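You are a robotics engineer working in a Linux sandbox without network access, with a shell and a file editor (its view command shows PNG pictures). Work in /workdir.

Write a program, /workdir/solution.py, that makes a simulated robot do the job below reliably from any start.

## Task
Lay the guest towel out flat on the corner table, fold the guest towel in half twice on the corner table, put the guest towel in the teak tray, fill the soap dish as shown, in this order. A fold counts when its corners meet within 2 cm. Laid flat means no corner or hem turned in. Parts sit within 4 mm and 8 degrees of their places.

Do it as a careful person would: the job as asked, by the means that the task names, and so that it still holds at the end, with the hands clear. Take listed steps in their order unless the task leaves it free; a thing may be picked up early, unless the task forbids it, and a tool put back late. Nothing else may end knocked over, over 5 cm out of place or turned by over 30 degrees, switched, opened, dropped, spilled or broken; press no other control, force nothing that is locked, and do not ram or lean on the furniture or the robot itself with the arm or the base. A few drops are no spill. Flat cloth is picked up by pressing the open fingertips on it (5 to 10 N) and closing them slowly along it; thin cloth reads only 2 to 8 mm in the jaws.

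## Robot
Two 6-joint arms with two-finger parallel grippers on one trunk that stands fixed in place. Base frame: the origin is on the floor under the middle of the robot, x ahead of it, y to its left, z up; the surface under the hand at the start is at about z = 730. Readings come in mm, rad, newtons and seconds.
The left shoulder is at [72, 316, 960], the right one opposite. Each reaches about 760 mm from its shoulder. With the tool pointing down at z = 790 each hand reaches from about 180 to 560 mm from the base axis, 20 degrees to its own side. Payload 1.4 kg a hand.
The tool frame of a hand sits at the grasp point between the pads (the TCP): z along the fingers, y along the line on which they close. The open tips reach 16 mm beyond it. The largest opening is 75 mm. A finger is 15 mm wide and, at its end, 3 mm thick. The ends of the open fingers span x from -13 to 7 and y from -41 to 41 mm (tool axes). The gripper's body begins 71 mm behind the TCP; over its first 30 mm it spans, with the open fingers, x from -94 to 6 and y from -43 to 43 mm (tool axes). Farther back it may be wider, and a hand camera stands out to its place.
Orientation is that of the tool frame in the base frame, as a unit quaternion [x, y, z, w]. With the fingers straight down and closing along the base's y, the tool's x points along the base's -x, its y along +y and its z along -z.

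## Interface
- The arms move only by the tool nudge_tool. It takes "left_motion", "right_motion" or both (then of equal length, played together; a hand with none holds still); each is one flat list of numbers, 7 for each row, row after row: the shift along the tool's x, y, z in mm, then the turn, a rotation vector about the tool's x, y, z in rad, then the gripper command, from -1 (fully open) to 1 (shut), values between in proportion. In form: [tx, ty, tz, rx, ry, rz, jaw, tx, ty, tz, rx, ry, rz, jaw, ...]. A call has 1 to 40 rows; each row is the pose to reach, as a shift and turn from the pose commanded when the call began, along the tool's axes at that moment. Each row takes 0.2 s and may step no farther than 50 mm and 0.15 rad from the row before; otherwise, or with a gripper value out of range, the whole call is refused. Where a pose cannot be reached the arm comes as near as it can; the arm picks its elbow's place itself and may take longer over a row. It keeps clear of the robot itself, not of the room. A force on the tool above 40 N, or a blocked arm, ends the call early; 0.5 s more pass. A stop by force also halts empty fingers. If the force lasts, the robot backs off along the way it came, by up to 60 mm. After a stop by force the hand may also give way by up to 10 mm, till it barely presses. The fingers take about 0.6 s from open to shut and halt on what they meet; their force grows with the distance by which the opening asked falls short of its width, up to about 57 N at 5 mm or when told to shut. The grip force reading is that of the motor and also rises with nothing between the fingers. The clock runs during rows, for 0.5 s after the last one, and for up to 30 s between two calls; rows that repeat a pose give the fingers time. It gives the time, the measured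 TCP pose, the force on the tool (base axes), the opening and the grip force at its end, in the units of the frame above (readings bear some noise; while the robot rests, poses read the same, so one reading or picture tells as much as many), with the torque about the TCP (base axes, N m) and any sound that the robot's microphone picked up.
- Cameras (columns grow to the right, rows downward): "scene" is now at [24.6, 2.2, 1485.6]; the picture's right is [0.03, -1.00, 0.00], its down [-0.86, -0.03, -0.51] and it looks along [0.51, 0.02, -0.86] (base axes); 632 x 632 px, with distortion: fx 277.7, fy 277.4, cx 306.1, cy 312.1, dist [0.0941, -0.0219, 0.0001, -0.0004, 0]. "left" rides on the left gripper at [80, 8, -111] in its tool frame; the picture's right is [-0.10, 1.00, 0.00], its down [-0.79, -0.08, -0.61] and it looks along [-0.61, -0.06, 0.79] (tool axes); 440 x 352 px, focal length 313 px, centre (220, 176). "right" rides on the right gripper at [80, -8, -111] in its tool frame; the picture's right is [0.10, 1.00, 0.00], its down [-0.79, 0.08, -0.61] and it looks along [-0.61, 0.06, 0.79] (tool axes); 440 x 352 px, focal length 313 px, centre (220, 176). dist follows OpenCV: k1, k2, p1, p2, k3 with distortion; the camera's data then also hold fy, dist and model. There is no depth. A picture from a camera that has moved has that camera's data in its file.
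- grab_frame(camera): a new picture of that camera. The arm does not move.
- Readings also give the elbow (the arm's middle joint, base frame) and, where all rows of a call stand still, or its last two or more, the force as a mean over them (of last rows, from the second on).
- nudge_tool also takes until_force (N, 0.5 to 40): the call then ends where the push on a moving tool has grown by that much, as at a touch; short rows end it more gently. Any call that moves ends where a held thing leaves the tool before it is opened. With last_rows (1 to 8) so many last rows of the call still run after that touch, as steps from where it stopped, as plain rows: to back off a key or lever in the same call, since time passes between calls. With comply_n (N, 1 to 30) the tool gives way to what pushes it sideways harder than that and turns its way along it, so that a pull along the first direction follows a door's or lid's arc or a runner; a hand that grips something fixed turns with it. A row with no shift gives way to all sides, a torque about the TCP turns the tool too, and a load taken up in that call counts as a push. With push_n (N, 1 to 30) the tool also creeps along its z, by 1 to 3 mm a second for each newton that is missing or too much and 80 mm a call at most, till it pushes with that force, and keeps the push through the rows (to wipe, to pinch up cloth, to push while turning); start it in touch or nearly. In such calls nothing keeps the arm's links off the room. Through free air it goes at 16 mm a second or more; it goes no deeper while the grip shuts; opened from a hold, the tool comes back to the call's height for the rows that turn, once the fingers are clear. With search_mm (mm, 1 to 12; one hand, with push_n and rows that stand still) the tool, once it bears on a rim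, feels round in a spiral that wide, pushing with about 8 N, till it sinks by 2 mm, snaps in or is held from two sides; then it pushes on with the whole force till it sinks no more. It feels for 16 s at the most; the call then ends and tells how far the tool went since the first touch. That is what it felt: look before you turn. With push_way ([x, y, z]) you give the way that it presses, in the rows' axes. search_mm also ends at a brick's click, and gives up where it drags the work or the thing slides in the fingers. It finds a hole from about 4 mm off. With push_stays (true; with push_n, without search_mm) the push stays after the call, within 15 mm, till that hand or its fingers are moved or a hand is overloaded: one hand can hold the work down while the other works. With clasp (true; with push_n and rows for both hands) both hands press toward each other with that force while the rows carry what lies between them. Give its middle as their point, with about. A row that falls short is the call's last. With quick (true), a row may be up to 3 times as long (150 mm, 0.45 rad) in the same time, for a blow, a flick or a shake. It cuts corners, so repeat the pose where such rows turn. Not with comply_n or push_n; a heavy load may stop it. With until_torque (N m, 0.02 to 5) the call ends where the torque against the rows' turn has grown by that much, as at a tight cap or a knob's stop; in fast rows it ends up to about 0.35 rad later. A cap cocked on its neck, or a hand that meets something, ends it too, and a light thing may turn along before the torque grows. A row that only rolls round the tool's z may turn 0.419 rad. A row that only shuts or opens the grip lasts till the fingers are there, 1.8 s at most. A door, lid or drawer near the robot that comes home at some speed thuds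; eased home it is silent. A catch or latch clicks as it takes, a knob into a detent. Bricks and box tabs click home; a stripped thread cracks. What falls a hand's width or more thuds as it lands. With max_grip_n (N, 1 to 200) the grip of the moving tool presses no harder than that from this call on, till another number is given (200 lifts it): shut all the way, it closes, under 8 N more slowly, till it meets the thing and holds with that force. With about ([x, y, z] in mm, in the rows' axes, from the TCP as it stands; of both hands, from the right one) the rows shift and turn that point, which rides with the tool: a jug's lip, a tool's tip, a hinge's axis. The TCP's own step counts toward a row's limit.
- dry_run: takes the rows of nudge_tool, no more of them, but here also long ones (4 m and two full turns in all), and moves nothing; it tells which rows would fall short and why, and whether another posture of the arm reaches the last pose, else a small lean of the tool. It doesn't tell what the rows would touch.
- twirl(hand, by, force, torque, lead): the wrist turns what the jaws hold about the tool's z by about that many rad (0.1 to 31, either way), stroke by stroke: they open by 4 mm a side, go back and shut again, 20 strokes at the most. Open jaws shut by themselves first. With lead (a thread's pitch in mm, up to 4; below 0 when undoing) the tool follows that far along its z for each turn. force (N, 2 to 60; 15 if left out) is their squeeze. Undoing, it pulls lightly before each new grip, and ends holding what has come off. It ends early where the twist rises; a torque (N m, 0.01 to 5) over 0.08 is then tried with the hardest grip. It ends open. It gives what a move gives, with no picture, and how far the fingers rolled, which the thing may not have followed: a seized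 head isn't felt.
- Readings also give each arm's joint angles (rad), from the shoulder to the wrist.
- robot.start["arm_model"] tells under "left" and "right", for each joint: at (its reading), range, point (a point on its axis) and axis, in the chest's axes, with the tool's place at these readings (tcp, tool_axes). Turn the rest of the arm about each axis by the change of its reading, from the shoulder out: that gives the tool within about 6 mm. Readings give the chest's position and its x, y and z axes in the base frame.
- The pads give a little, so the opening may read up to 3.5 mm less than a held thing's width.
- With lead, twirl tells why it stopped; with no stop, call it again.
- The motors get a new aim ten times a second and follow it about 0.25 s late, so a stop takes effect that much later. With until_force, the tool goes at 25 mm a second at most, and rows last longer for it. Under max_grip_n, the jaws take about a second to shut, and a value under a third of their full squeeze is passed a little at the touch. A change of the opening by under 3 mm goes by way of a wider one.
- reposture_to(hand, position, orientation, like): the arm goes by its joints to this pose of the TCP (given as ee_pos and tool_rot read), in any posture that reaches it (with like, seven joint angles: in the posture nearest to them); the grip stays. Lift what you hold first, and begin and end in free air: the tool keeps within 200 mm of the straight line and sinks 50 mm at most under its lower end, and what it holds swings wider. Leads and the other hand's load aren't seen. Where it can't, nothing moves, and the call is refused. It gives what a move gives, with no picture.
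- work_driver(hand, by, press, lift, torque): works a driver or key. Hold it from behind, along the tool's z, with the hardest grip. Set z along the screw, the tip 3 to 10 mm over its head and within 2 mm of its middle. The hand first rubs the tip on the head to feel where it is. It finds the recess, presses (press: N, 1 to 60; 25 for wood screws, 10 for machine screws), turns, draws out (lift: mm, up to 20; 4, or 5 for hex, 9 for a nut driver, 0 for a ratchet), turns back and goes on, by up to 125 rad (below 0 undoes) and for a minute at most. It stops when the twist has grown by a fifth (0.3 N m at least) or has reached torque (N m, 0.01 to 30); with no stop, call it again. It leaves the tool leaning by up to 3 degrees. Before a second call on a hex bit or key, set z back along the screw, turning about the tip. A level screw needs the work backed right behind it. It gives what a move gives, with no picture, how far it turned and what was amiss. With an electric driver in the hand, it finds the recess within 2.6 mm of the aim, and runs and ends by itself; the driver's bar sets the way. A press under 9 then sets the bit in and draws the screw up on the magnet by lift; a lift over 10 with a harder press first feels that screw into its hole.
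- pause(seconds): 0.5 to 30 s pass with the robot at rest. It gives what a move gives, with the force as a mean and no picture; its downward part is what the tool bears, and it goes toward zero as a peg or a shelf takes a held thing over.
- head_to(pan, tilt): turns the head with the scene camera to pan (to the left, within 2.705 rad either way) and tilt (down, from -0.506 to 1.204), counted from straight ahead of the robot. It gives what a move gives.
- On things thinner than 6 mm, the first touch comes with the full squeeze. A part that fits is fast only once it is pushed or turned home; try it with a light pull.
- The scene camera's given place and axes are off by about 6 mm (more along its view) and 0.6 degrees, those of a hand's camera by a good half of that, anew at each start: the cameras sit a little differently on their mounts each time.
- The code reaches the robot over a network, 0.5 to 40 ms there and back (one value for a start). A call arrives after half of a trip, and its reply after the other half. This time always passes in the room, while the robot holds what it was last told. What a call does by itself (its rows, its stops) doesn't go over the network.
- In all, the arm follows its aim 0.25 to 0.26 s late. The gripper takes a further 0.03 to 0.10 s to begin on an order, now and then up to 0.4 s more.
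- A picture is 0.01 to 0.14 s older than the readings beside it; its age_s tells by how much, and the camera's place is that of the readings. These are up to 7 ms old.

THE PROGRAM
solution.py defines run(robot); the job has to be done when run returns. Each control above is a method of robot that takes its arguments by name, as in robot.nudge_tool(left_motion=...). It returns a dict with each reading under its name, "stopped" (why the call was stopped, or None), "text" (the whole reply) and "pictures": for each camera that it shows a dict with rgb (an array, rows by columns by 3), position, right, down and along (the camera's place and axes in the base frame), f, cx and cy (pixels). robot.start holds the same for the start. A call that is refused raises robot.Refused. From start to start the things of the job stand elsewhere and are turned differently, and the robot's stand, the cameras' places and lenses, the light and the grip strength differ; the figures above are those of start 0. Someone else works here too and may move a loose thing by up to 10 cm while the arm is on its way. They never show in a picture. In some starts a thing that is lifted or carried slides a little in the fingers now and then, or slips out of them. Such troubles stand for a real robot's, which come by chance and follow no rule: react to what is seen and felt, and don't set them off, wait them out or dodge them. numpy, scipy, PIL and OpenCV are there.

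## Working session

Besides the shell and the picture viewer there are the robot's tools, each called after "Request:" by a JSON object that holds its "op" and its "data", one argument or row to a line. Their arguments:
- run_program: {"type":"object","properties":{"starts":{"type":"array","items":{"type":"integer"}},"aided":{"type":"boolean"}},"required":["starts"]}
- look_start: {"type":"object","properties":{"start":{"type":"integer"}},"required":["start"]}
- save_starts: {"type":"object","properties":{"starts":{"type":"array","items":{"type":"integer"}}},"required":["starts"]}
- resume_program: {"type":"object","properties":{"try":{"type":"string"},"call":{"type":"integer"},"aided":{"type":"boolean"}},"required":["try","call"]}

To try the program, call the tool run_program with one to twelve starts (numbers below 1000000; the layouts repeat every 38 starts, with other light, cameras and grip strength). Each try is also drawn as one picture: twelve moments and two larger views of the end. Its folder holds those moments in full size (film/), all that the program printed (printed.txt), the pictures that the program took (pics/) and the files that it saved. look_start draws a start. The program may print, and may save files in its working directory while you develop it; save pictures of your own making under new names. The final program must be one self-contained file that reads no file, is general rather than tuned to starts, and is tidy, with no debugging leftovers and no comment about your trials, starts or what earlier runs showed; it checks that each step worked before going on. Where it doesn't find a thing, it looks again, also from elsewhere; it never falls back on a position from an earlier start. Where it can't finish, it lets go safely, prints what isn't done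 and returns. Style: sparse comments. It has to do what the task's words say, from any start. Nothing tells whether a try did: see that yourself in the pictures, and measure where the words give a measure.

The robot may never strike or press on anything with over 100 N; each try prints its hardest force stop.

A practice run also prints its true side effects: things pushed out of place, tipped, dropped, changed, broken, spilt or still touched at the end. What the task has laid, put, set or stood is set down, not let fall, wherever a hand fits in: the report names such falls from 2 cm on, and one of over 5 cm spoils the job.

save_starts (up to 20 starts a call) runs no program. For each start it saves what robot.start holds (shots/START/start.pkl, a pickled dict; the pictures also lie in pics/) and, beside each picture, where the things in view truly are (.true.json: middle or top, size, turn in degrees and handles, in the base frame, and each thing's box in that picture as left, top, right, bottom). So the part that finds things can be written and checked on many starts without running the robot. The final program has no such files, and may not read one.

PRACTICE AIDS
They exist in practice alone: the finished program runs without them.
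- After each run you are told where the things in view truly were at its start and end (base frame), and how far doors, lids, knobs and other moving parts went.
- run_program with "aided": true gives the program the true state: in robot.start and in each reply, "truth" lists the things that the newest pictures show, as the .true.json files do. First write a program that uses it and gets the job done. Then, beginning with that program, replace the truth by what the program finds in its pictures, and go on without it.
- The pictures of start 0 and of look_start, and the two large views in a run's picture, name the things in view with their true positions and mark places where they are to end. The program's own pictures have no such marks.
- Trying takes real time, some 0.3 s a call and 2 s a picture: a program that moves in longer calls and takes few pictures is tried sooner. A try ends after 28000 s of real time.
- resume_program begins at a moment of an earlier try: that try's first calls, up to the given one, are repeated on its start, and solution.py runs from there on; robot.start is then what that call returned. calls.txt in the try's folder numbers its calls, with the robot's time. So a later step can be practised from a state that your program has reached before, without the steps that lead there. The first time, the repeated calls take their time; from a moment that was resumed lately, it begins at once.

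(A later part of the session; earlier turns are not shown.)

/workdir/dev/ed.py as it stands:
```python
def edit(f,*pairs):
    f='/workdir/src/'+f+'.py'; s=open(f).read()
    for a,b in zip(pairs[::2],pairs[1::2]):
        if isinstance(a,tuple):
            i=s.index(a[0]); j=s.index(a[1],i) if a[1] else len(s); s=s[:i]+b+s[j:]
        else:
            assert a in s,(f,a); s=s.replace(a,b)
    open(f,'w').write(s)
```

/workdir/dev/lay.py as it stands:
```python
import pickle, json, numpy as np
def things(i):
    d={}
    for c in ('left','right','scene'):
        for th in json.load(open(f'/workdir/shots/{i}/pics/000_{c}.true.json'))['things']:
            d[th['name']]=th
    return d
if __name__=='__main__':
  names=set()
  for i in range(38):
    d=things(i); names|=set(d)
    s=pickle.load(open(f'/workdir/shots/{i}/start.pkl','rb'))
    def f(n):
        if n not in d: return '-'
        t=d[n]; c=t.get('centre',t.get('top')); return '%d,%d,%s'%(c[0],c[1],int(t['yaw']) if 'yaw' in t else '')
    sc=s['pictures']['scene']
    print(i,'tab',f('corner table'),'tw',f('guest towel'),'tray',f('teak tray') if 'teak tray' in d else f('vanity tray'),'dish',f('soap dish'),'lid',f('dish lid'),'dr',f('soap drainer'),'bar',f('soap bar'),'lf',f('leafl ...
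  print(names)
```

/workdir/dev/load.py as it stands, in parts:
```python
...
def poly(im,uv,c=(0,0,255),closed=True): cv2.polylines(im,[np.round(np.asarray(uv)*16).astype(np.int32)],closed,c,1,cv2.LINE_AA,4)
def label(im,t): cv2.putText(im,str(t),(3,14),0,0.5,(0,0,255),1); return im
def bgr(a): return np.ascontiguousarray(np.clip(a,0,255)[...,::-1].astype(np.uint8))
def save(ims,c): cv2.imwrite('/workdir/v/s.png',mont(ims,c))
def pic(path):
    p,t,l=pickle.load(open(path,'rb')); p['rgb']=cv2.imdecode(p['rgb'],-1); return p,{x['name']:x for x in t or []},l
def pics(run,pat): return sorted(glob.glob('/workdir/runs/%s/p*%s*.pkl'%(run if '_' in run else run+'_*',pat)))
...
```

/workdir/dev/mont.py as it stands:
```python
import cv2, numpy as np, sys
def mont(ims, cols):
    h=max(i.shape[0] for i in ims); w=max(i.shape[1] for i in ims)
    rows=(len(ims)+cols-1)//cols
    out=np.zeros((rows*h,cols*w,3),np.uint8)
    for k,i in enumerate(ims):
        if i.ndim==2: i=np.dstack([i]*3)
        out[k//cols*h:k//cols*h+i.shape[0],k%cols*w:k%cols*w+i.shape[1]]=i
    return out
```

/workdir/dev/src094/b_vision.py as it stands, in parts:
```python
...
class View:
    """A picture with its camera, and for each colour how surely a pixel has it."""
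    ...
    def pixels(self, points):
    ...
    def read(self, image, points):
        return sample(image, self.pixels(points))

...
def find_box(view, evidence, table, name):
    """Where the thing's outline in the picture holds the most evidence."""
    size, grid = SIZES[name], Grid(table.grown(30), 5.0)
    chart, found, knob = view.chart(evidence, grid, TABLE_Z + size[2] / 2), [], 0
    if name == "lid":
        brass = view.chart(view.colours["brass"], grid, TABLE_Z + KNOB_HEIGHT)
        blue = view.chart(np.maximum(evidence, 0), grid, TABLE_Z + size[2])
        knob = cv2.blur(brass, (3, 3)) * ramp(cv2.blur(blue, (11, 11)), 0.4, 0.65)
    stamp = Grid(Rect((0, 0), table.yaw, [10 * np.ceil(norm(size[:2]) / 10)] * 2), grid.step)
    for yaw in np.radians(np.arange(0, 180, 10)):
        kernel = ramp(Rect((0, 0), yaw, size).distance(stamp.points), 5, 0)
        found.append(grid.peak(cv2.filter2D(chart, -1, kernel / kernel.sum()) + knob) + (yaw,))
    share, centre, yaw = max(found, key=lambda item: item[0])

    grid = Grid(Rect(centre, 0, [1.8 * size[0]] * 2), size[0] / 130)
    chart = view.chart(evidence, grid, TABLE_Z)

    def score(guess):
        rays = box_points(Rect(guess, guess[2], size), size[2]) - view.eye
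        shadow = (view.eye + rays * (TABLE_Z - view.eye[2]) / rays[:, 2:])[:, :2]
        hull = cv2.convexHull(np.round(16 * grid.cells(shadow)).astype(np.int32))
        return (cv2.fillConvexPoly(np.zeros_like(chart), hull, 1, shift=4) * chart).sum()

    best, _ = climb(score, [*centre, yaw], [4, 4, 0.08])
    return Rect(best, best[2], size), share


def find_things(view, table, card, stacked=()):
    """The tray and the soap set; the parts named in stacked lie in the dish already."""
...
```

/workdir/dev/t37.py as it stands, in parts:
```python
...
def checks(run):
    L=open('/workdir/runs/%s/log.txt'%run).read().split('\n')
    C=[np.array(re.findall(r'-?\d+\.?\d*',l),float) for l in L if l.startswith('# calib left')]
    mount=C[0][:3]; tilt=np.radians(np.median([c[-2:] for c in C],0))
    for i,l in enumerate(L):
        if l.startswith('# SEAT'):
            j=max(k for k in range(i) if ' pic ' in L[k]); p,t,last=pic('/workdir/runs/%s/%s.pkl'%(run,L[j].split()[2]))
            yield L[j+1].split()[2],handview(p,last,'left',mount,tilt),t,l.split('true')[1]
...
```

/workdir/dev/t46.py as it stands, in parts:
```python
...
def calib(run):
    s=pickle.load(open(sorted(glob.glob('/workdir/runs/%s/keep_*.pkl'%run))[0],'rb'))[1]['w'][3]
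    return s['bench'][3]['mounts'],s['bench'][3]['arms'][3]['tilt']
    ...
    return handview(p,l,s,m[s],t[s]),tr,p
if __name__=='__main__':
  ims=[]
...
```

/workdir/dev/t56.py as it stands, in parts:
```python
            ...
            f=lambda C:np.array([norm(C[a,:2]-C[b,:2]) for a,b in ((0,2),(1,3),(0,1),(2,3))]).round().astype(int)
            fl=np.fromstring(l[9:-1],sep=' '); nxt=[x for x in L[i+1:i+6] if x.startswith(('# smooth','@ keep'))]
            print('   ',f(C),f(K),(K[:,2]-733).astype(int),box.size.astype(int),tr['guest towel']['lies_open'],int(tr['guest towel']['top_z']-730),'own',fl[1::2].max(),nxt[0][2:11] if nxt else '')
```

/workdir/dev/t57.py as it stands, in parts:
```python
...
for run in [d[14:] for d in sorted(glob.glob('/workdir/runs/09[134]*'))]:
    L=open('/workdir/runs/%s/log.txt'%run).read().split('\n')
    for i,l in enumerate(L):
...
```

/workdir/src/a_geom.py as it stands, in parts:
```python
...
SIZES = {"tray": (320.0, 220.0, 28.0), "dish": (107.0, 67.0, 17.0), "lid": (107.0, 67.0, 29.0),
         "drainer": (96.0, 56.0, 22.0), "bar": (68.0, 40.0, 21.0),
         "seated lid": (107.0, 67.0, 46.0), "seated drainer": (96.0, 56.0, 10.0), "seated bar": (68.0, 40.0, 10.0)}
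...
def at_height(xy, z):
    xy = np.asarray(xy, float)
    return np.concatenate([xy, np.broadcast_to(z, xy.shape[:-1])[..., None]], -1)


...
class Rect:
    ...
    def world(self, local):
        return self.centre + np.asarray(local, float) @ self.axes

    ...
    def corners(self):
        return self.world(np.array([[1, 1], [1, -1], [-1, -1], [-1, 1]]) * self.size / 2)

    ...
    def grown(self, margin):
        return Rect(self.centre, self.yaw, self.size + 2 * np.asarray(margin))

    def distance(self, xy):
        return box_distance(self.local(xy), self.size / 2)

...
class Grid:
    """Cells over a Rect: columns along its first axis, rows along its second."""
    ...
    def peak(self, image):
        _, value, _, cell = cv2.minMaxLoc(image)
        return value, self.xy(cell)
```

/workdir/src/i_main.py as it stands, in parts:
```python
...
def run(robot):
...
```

Request:
{"op": "run_program", "data": {
  "starts": [77,83,87,98,103,110]
}}

```text
start 77: the program ran to its end; ended at 560 s after 337 calls; force stops 0; side effects: none; picture: runs/095_start77/film.png
truly, at the start (base frame, mm): guest towel middle [484.0, 106.0, 753.0], its own corners [[482.0, 213.0, 733.0], [457.0, 49.0, 733.0], [518.0, -63.0, 733.0], [533.0, 232.0, 733.0]], 24% lying open; corner table top [545.0, -20.0, 730.0], turned -90.0 degrees; vanity tray top [481.0, -325.0, 736.0], turned -79.0 degrees; soap drainer middle [369.0, 357.0, 741.0], turned -72.0 degrees; soap bar middle [361.0, 225.0, 740.0], turned -111.0 degrees; dish lid middle [578.0, 353.0, 756.0], turned -105.0 degrees; soap dish middle [482.0, 370.0, 738.0], turned -90.0 degrees; teak tray middle [481.0, -325.0, 744.0], turned -79.0 degrees
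truly, at the end (base frame, mm): guest towel middle [453.0, -350.0, 750.0], its own corners [[360.0, -451.0, 739.0], [369.0, -450.0, 752.0], [372.0, -438.0, 775.0], [378.0, -448.0, 739.0]], 25% lying open; corner table top [545.0, -20.0, 730.0], turned -90.0 degrees; vanity tray top [482.0, -324.0, 736.0], turned -79.0 degrees; dish lid middle [491.0, 372.0, 773.0], turned -91.0 degrees
drainer 
bar 
lid 
calls 337 sim 559.9 real 1419

start 83: the program ran to its end; ended at 537 s after 314 calls; force stops 0; side effects: none; picture: runs/095_start83/film.png
truly, at the start (base frame, mm): guest towel middle [503.0, 21.0, 753.0], its own corners [[546.0, 120.0, 733.0], [455.0, -20.0, 733.0], [459.0, -143.0, 733.0], [591.0, 122.0, 733.0]], 24% lying open; corner table top [545.0, -70.0, 730.0], turned -90.0 degrees; soap drainer middle [353.0, 409.0, 741.0], turned 59.0 degrees; soap bar middle [363.0, 204.0, 740.0], turned 145.0 degrees; dish lid middle [582.0, 391.0, 756.0], turned 95.0 degrees; soap dish middle [482.0, 320.0, 738.0], turned -90.0 degrees
truly, at the end (base frame, mm): guest towel middle [479.0, -443.0, 750.0], its own corners [[376.0, -515.0, 744.0], [364.0, -509.0, 740.0], [369.0, -519.0, 758.0], [372.0, -512.0, 739.0]], 25% lying open; corner table top [545.0, -70.0, 730.0], turned -90.0 degrees; vanity tray top [481.0, -434.0, 736.0], turned -91.0 degrees; dish lid middle [481.0, 321.0, 773.0], turned -90.0 degrees
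! bar is not in the fingers
empty
drainer 
bar 
lid 
calls 314 sim 537.5 real 1461

start 87: the program ran to its end; ended at 710 s after 405 calls; force stops 0; side effects: none; picture: runs/095_start87/film.png
truly, at the start (base frame, mm): guest towel middle [400.0, 42.0, 754.0], its own corners [[425.0, 132.0, 733.0], [363.0, -8.0, 733.0], [395.0, -130.0, 733.0], [470.0, 154.0, 733.0]], 23% lying open; corner table top [495.0, -70.0, 730.0], turned -90.0 degrees; vanity tray top [503.0, -345.0, 736.0], turned -93.0 degrees; soap drainer middle [388.0, 196.0, 741.0], turned -58.0 degrees; soap bar middle [290.0, 169.0, 740.0], turned -103.0 degrees; dish lid middle [523.0, 383.0, 756.0], turned 95.0 degrees; soap dish middle [432.0, 320.0, 738.0], turned -90.0 degrees; teak tray middle [503.0, -345.0, 744.0], turned -93.0 degrees; leaflet middle [682.0, 196.0, 863.0], turned -89.0 degrees
truly, at the end (base frame, mm): guest towel middle [496.0, -351.0, 748.0], its own corners [[388.0, -438.0, 740.0], [392.0, -438.0, 748.0], [394.0, -439.0, 754.0], [402.0, -439.0, 739.0]], 25% lying open; corner table top [495.0, -70.0, 730.0], turned -90.0 degrees; vanity tray top [504.0, -342.0, 736.0], turned -92.0 degrees; dish lid middle [433.0, 319.0, 773.0], turned -90.0 degrees
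swap
swap
empty
drainer 
bar 
lid 
calls 405 sim 709.6 real 2121

start 98: the program ran to its end; ended at 502 s after 279 calls; force stops 0; side effects: none; picture: runs/095_start98/film.png
truly, at the start (base frame, mm): guest towel middle [484.0, 90.0, 753.0], its own corners [[513.0, 192.0, 733.0], [441.0, 44.0, 733.0], [463.0, -84.0, 733.0], [567.0, 198.0, 733.0]], 24% lying open; vanity tray top [549.0, -238.0, 736.0], turned -74.0 degrees; soap drainer middle [421.0, 345.0, 741.0], turned 6.0 degrees; soap bar middle [414.0, 438.0, 740.0], turned 98.0 degrees; dish lid middle [626.0, 314.0, 756.0], turned -84.0 degrees; soap dish middle [532.0, 420.0, 738.0], turned -90.0 degrees; teak tray middle [549.0, -238.0, 744.0], turned -74.0 degrees
truly, at the end (base frame, mm): guest towel middle [544.0, -264.0, 749.0], its own corners [[455.0, -362.0, 749.0], [449.0, -348.0, 749.0], [452.0, -345.0, 760.0], [462.0, -365.0, 747.0]], 25% lying open; corner table top [595.0, 30.0, 730.0], turned -90.0 degrees; vanity tray top [550.0, -236.0, 736.0], turned -75.0 degrees; soap drainer middle [532.0, 420.0, 746.0], turned 90.0 degrees; soap bar middle [414.0, 438.0, 740.0], turned 98.0 degrees; dish lid middle [421.0, 522.0, 756.0], turned 2.0 degrees
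drainer 
! dish is not where it was
! dish is not where it was
! dish is not where it was
! dish is not where it was
! dish is not where it was
Stopped, as the dish is not where it was. Not done: fill the soap dish.
calls 279 sim 502.3 real 1251

start 103: the program ran to its end; ended at 579 s after 345 calls; force stops 0; side effects: none; picture: runs/095_start103/film.png
truly, at the start (base frame, mm): guest towel middle [422.0, -64.0, 752.0], its own corners [[419.0, 42.0, 733.0], [396.0, -122.0, 733.0], [452.0, -235.0, 733.0], [474.0, 56.0, 733.0]], 24% lying open; vanity tray top [429.0, -407.0, 736.0], turned -98.0 degrees; soap drainer middle [389.0, 190.0, 741.0], turned -83.0 degrees; soap bar middle [338.0, 355.0, 740.0], turned 118.0 degrees; dish lid middle [532.0, 281.0, 756.0], turned -84.0 degrees; soap dish middle [432.0, 320.0, 738.0], turned -90.0 degrees; teak tray middle [429.0, -407.0, 744.0], turned -98.0 degrees
truly, at the end (base frame, mm): guest towel middle [415.0, -428.0, 750.0], its own corners [[294.0, -494.0, 739.0], [298.0, -495.0, 746.0], [297.0, -496.0, 754.0], [313.0, -499.0, 739.0]], 25% lying open; corner table top [495.0, -70.0, 730.0], turned -90.0 degrees; vanity tray top [427.0, -412.0, 736.0], turned -98.0 degrees; dish lid middle [431.0, 320.0, 773.0], turned 89.0 degrees
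drainer 
bar 
! dish is not where it was
lid 
calls 345 sim 579.4 real 1494

start 110: the program ran to its end; ended at 608 s after 355 calls; force stops 0; side effects: none; picture: runs/095_start110/film.png
truly, at the start (base frame, mm): guest towel middle [436.0, -17.0, 753.0], its own corners [[451.0, 87.0, 733.0], [400.0, -69.0, 733.0], [441.0, -190.0, 733.0], [502.0, 99.0, 733.0]], 24% lying open; vanity tray top [392.0, -337.0, 736.0], turned -100.0 degrees; soap drainer middle [304.0, 397.0, 741.0], turned -28.0 degrees; soap bar middle [379.0, 198.0, 740.0], turned -130.0 degrees; dish lid middle [531.0, 355.0, 756.0], turned -98.0 degrees; soap dish middle [432.0, 320.0, 738.0], turned -90.0 degrees; teak tray middle [392.0, -337.0, 744.0], turned -100.0 degrees
truly, at the end (base frame, mm): guest towel middle [400.0, -350.0, 749.0], its own corners [[281.0, -420.0, 740.0], [285.0, -420.0, 747.0], [286.0, -426.0, 752.0], [295.0, -422.0, 739.0]], 25% lying open; corner table top [495.0, -70.0, 730.0], turned -90.0 degrees; vanity tray top [394.0, -343.0, 736.0], turned -99.0 degrees; dish lid middle [435.0, 320.0, 773.0], turned 89.0 degrees
drainer 
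! bar is not where it was
! bar is not in the fingers
! bar is not in the fingers
bar 
lid 
calls 355 sim 608.4 real 1479
```

```bash
cd /workdir; n=$(grep -n "keep tray" runs/095_start98/log.txt | cut -d: -f1); tail -n +$n runs/095_start98/log.txt | grep -E "#|pic|!!" | cut -c1-150 | tr -s ' ' | tail -62; ls runs/095_start98/film
```

```text
190 pic p043_r
# tray seen [ 6.5 -11.2 -2.1] [ 0.4 -0.2] 0.77
198 pic p044_s
# tray off [-0.5 0. 0. ]
199 pic p045_s
# grip drainer 0.0 0.0 -0.0
201 pic p046_l
# locate dish [11.5 5.2 -1.6] [-1.5 0.2 0.4] 0.8
203 pic p047_l
# locate drainer [ 0.1 -0. -0.1] [0. 0.1 0. ] 0.73
205 pic p048_l
# locate drainer [-0.8 -0.7 0.6] [ 0.1 0.6 -0.1] 0.79
212 pic p049_l
# locate drainer [-0.3 -0.5 1.7] [-0. 0. -0.1] 0.75
214 pic p050_l
# locate drainer [-0.6 1.3 -0.7] [-0. 0.1 0.8] 0.8
# vantage [ 15 -15] 34.23
216 pic p051_l
# locate drainer [-0.4 -0.4 0.9] [-0.2 0.6 0.2] 0.77
# locate dish [ 0.5 -0.5 0.1] [-0. -0. -0.1] 0.61
222 pic p052_l
# locate drainer [ 0.4 0.6 -0.6] [0.3 0.2 0.5] 0.79
# dish [0.1 2.5 0. ] 0.57 true 
# miss [0.8 1.8] -0.08
224 pic p053_l
# locate drainer [ 0.1 0.9 -0.5] [-0.2 0.4 -0. ] 0.73
# dish [-1.6 -0.3 0.1] 0.63 true 
# miss [-1.6 -0.6] 0.03
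229 pic p054_l
# locate drainer [-0.2 -0.9 0.3] [0.2 0.3 0.7] 0.79
# dish [ 0.4 -1.2 -0. ] 0.64 true 
# miss [ 0.2 -0.2] -0.33
# down [ 0.8 -0.1] 4.45 true 
241 pic p055_l
# locate seated drainer [-0.2 -2.1 -0.3] [-0.3 -0.1 2.1] 0.78
# SEAT [-0.2 -2.1 -0.3] [-0.3 -0.1 2.1] true 
243 pic p056_s
# grip bar 0.3 0.0 0.3
245 pic p057_l
# locate dish [-7.5 25.2 11.1] [-8.2 0. 0. ] 0.04
# TROUBLE the dish is not where it was
250 pic p058_s
# grip bar 0.3 0.0 0.3
252 pic p059_l
# locate dish [-44.8 -41.3 -4.4] [ 0.3 -0.1 0. ] 0.09
# TROUBLE the dish is not where it was
257 pic p060_s
# grip bar 0.3 0.0 0.3
259 pic p061_l
# locate dish [42.3 19.7 8.5] [-3.4 -0. -0.7] 0.14
# TROUBLE the dish is not where it was
264 pic p062_s
# grip bar 0.3 0.0 0.3
266 pic p063_l
# locate dish [-47. -61.7 -1.2] [ 0.4 -0. -0. ] 0.11
# TROUBLE the dish is not where it was
271 pic p064_s
# grip bar 0.3 0.0 0.3
273 pic p065_l
# locate dish [41.3 20.3 9.5] [-3.8 -0.1 -1. ] 0.12
# TROUBLE the dish is not where it was
278 pic p066_s
00_0s.png
01_38s.png
02_68s.png
03_106s.png
04_148s.png
05_223s.png
06_282s.png
07_361s.png
08_390s.png
09_437s.png
10_465s.png
11_502s.png
```

View /workdir/runs/095_start98/film.png

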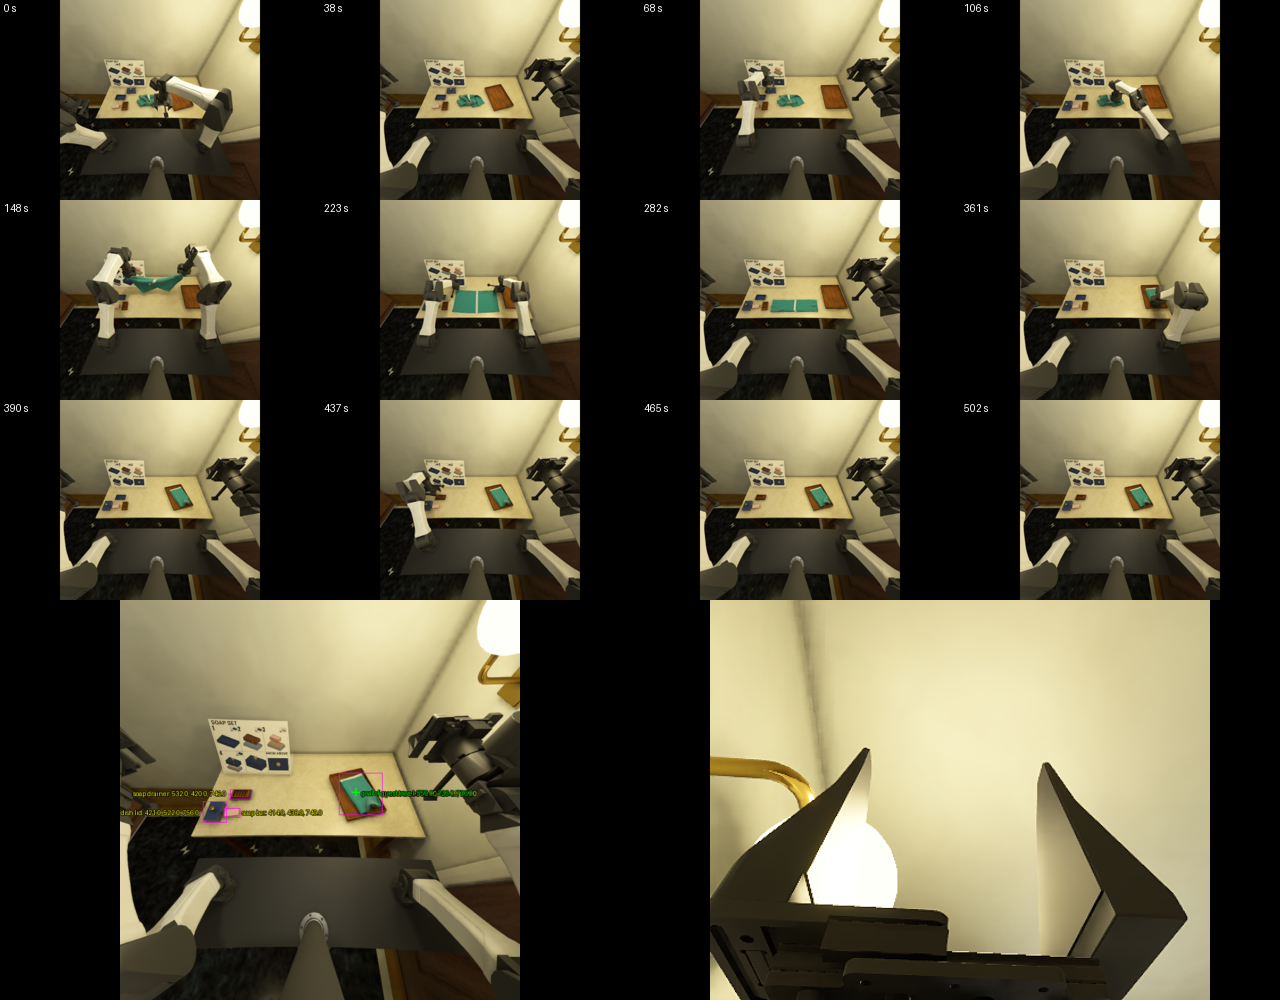

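```bash
cd /workdir/dev; cat > t59.py <<'E'
src=open('t46.py').read(); exec(src[:src.index("if __name__")])
def bench(run):
    b=pickle.load(open(sorted(glob.glob('/workdir/runs/%s/keep_*.pkl'%run))[0],'rb'))[1]['w'][3]['bench'][3]
    def R(o): r=object.__new__(Rect); r.__dict__.update(o[3]); return r
    return R(b['table']),R(b['card'])
def show(run,n,stacked):
    p=pic(pics(run,'%03d'%n)[0])[0]; v=View(p); t,c=bench(run); th=find_things(v,t,c,stacked); im=cv2.resize(bgr(p['rgb']),None,fx=3,fy=3,interpolation=cv2.INTER_CUBIC)
    for k,r in th.items():
        u=3*v.pixels(at_height(r.corners(),730+SIZES[k][2]))+1; poly(im,u); cv2.putText(im,k,tuple(u[0].astype(int)),0,.4,(255,0,0),1)
    poly(im,3*v.pixels(at_height(t.corners(),730))+1,(0,255,0))
    u=(3*v.pixels(at_height(t.world((-60,400)),730))).astype(int); print(run,n,{k:r.centre for k,r in th.items()})
    return label(im[u[1]-130:u[1]+130,max(u[0]-190,0):u[0]+190].copy(),'%s %d'%(run[9:],n))
if __name__=='__main__':
    h=lambda run,n:cv2.resize(label(bgr(pic(pics(run,'%03d'%n)[0])[0]['rgb']),n),None,fx=.74,fy=.74)
    save([show('095_start98',45,[]),show('095_start98',56,['drainer']),h('095_start98',55),h('095_start98',57)],4)
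E
python3 t59.py; cd ..; for s in 103 110 83; do echo == $s; grep -E "# (locate|TROUBLE|grip|SEAT|vant)|pic|!!" runs/095_start$s/log.txt | grep -B7 TROUBLE | cut -c1-130 | tr -s ' '; done
```

```text
095_start98 45 {'tray': array([ 542.3, -225.2]), 'lid': array([411.1, 517. ]), 'dish': array([521. , 419.5]), 'drainer': array([413.4, 345. ]), 'bar': array([403.7, 439.8])}
095_start98 56 {'tray': array([ 542.3, -226.2]), 'lid': array([411.1, 517. ]), 'dish': array([482.1, 627.4]), 'bar': array([403.7, 439.8])}
== 103
# locate lid [0.4 0.7 0.6] [0. 0.3 0.1] 0.61
287 pic p068_l
# locate lid [-3.6 -0.2 0.4] [-0.1 -2.6 0.3] 0.75
# vantage [-30 0] 33.5
289 pic p069_l
# locate lid [-0.2 -0.3 0.5] [-0.1 -2.4 -0. ] 0.75
# locate dish [0. 0. 0.] [-0. 0. 0.] 0.0
# TROUBLE the dish is not where it was
== 110
# grip bar 0.0 0.0 -0.0
225 pic p052_l
# locate dish [-6. -6.4 -1.4] [-1.6 0.2 0.9] 0.64
227 pic p053_l
# locate bar [ 0.1 -0.1 -0.2] [ 0. -0.1 -0.2] 0.83
229 pic p054_l
# locate bar [ 0. -0.2 0. ] [ 0. -0. 0.] 0.0
# TROUBLE the bar is not where it was
--
238 pic p057_l
# locate bar [ 0.1 -0.1 -0.3] [-0. -0.2 -0.3] 0.84
240 pic p058_l
# locate bar [0.5 0.6 0.9] [-0.1 0.8 0.1] 0.84
247 pic p059_l
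# locate bar [ 0.7 -0. -0.3] [-0.1 -0.8 -1. ] 0.86
248 t457 l n18 [395.8 207.3 824.4] [25 -1 1] F [-3 0 -1] g 9.4 !! stopped in row 8 (left hand): the held thing left the tool; t
# TROUBLE the bar is not in the fingers
--
259 pic p062_l
# locate bar [-0. 0.1 -0.1] [ 0. -0.7 0.4] 0.75
261 pic p063_l
# locate bar [0.7 2.2 0.8] [ 0.3 1. -0.6] 0.78
268 pic p064_l
# locate bar [-1. -0.2 -0.2] [-0.7 -1.2 -1.2] 0.79
269 t490 l n12 [419.8 266.4 822.5] [67 -1 1] F [-2 -1 0] g 14.8 !! stopped in row 10 (left hand): the held thing left the tool;
# TROUBLE the bar is not in the fingers
== 83
22 pic p011_s
# grip bar 0.0 0.0 -0.0
24 pic p012_l
# locate bar [ 0. -0. -0.1] [-0. -0. 0.] 0.69
26 pic p013_l
# locate bar [-0.6 0.6 0.8] [ 0.4 -0.6 0.1] 0.78
32 t57 l n5 [363.2 200. 791.6] [-34 0 -1] F [-5 1 1] g 9.6 !! stopped in row 5 (left hand): the held thing left the tool; t
# TROUBLE the bar is not in the fingers
```

View /workdir/v/s.png

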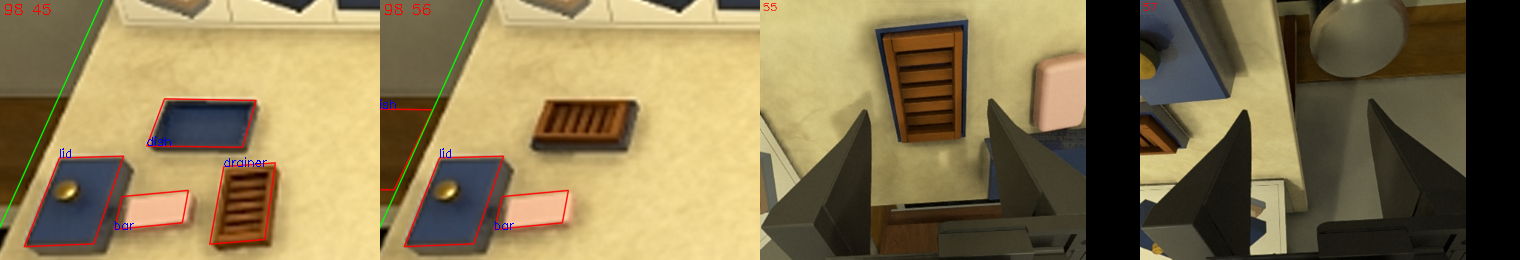

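```bash
cd /workdir; python3 - <<'E'
exec(open('dev/ed.py').read())
edit('b_vision','size, grid = SIZES[name], Grid(table.grown(30), 5.0)\n','size, grid = SIZES[name], Grid(table.grown(30), 5.0)\n    inside = table.distance(grid.points) < -10\n',
'grid.peak(cv2.filter2D(chart, -1, kernel / kernel.sum()) + knob)','grid.peak((cv2.filter2D(chart, -1, kernel / kernel.sum()) + knob) * inside)')
E
cd dev; python3 t59.py; cat > t60.py <<'E'
exec(open('load.py').read())
import re
ims=[]
for run in sys.argv[1:]:
    L=open('/workdir/runs/%s/log.txt'%run).read().split('\n'); P=lambda i,c:[m[1] for x in L[:i] for m in [re.search(r'pic (p\d+_%s)'%c,x)] if m][-1]
    last=lambda s:([i for i,l in enumerate(L) if l.startswith(s)] or [None])[-1]
    first=lambda s,a:next((i for i,l in enumerate(L) if i>a and l.startswith(s)),None) if a else None
    seats=[i for i,l in enumerate(L) if l.startswith('# SEAT')]
    sel=[(first('# end',last('@ keep strip')),'r'),(first('# end',last('@ keep q')),'r'),(first('# tray seen',last('@ keep tray')),'r')]+[(([i for i in seats if k in L[i-1]] or [None])[-1],'l') for k in ('drainer','bar','lid')]
    for i,c in sel:
        im=bgr(pic('/workdir/runs/%s/%s.pkl'%(run,P(i,c)))[0]['rgb']) if i else np.zeros((352,440,3),np.uint8)
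        ims.append(label(cv2.resize(im,None,fx=.66,fy=.66,interpolation=cv2.INTER_AREA),run[9:]+' '+(P(i,c) if i else '')))
    print(run[9:],*[re.sub(r' +',' ',l[2:]).replace(' true','') for l in L if l.startswith(('# sheen','# drag','# SEAT','# down'))],'smooth',sum(l.startswith('# smooth') for l in L),sep='|')
save(ims,6)
E
python3 t60.py 095_start{77,83,87,98,103,110}
```

```text
095_start98 45 {'tray': array([ 542.3, -225.2]), 'lid': array([411.1, 517. ]), 'dish': array([521. , 419.5]), 'drainer': array([413.4, 345. ]), 'bar': array([403.7, 439.8])}
095_start98 56 {'tray': array([ 542.3, -226.2]), 'lid': array([411.1, 517. ]), 'dish': array([521. , 419.5]), 'bar': array([403.7, 439.8])}
77|down [0.1 1.1] -4.35 |sheen 0.03 [5. 5.]|drag 1 286.18 0.6|down [ 0.3 -0.4] 2.04 |SEAT [-0.8 -2.4 -0.8] [-0.1 0. 1.5] |down [1.1 0.1] 1.99 |SEAT [ 1.4 0.4 -0.2] [ 0.4 0.1 -0.2] |down [0.3 0.9] -1.8 |SEAT [ 2. -0.8 -2. ] [-0.4 -0.5 -0.8] |smooth|1
83|down [0.2 0.1] -2.41 |sheen 0.02 [ 1.7 -1.7]|drag 1 266.45 0.55|down [-0.5 0.2] -0.63 |SEAT [ 0.3 -3.4 0.6] [ 1. -1.8 4.8] |down [1.4 0. ] -1.39 |SEAT [-0.1 0.6 -0.8] [ 0.4 0. -1.1] |down [ 1. -0.] -1.48 |SEAT [ 0.4 0.6 -1.4] [-0.1 -0.4 -1.6] |smooth|1
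87|down [ 0.5 -0.8] 0.33 |down [ 0.5 -0.4] 8.22 |sheen 0.02 [3.3 4. ]|drag 1 279.31 0.7|down [0.2 0.4] -0.36 |SEAT [-0.5 -3.6 0.1] [-0.4 1.4 4.1] |down [ 0.6 -0.7] -3.39 |SEAT [ 0.6 -3. 0.2] [0.7 0. 0. ] |down [-0.3 0.3] -0.32 |SEAT [-0.8 0.8 -1.4] [-0. -1. -1.7] |smooth|0
98|down [-0.7 0.6] 3.08 |sheen 0.03 [0. 1.2]|drag 1 283.76 0.35|down [ 0.8 -0.1] 4.45 |SEAT [-0.2 -2.1 -0.3] [-0.3 -0.1 2.1] |smooth|1
103|down [0. 0.1] -0.92 |sheen 0.01 [5.5 5.8]|drag 1 205.09 0.7|down [ 0.6 -0.2] 2.54 |SEAT [-0.8 -3.4 0.9] [ 0.5 -1. 4. ] |down [ 0.9 -0.7] -0.13 |SEAT [ 0.1 -0.2 -0. ] [ 0.1 0. -0.6] |down [0.6 0.5] -0.06 |down [0.5 0.8] -0.88 |SEAT [ 2.1 1.7 -1.5] [-0.1 2.3 1.7] |smooth|0
110|down [-0.1 -0.7] -3.17 |sheen 0.01 [-4.2 0. ]|drag 1 227.58 0.7|down [0.3 0.5] -0.48 |SEAT [-0.6 -2. -1.7] [0.2 0.1 1.8] |down [-0.1 -0.3] 0.07 |SEAT [ 1. -3.7 -0.6] [ 0.2 -0. -0.3] |down [0.2 0.3] -0.13 |SEAT [-1.2 0.4 -0.9] [-0.2 -1. -2. ] |smooth|0
```

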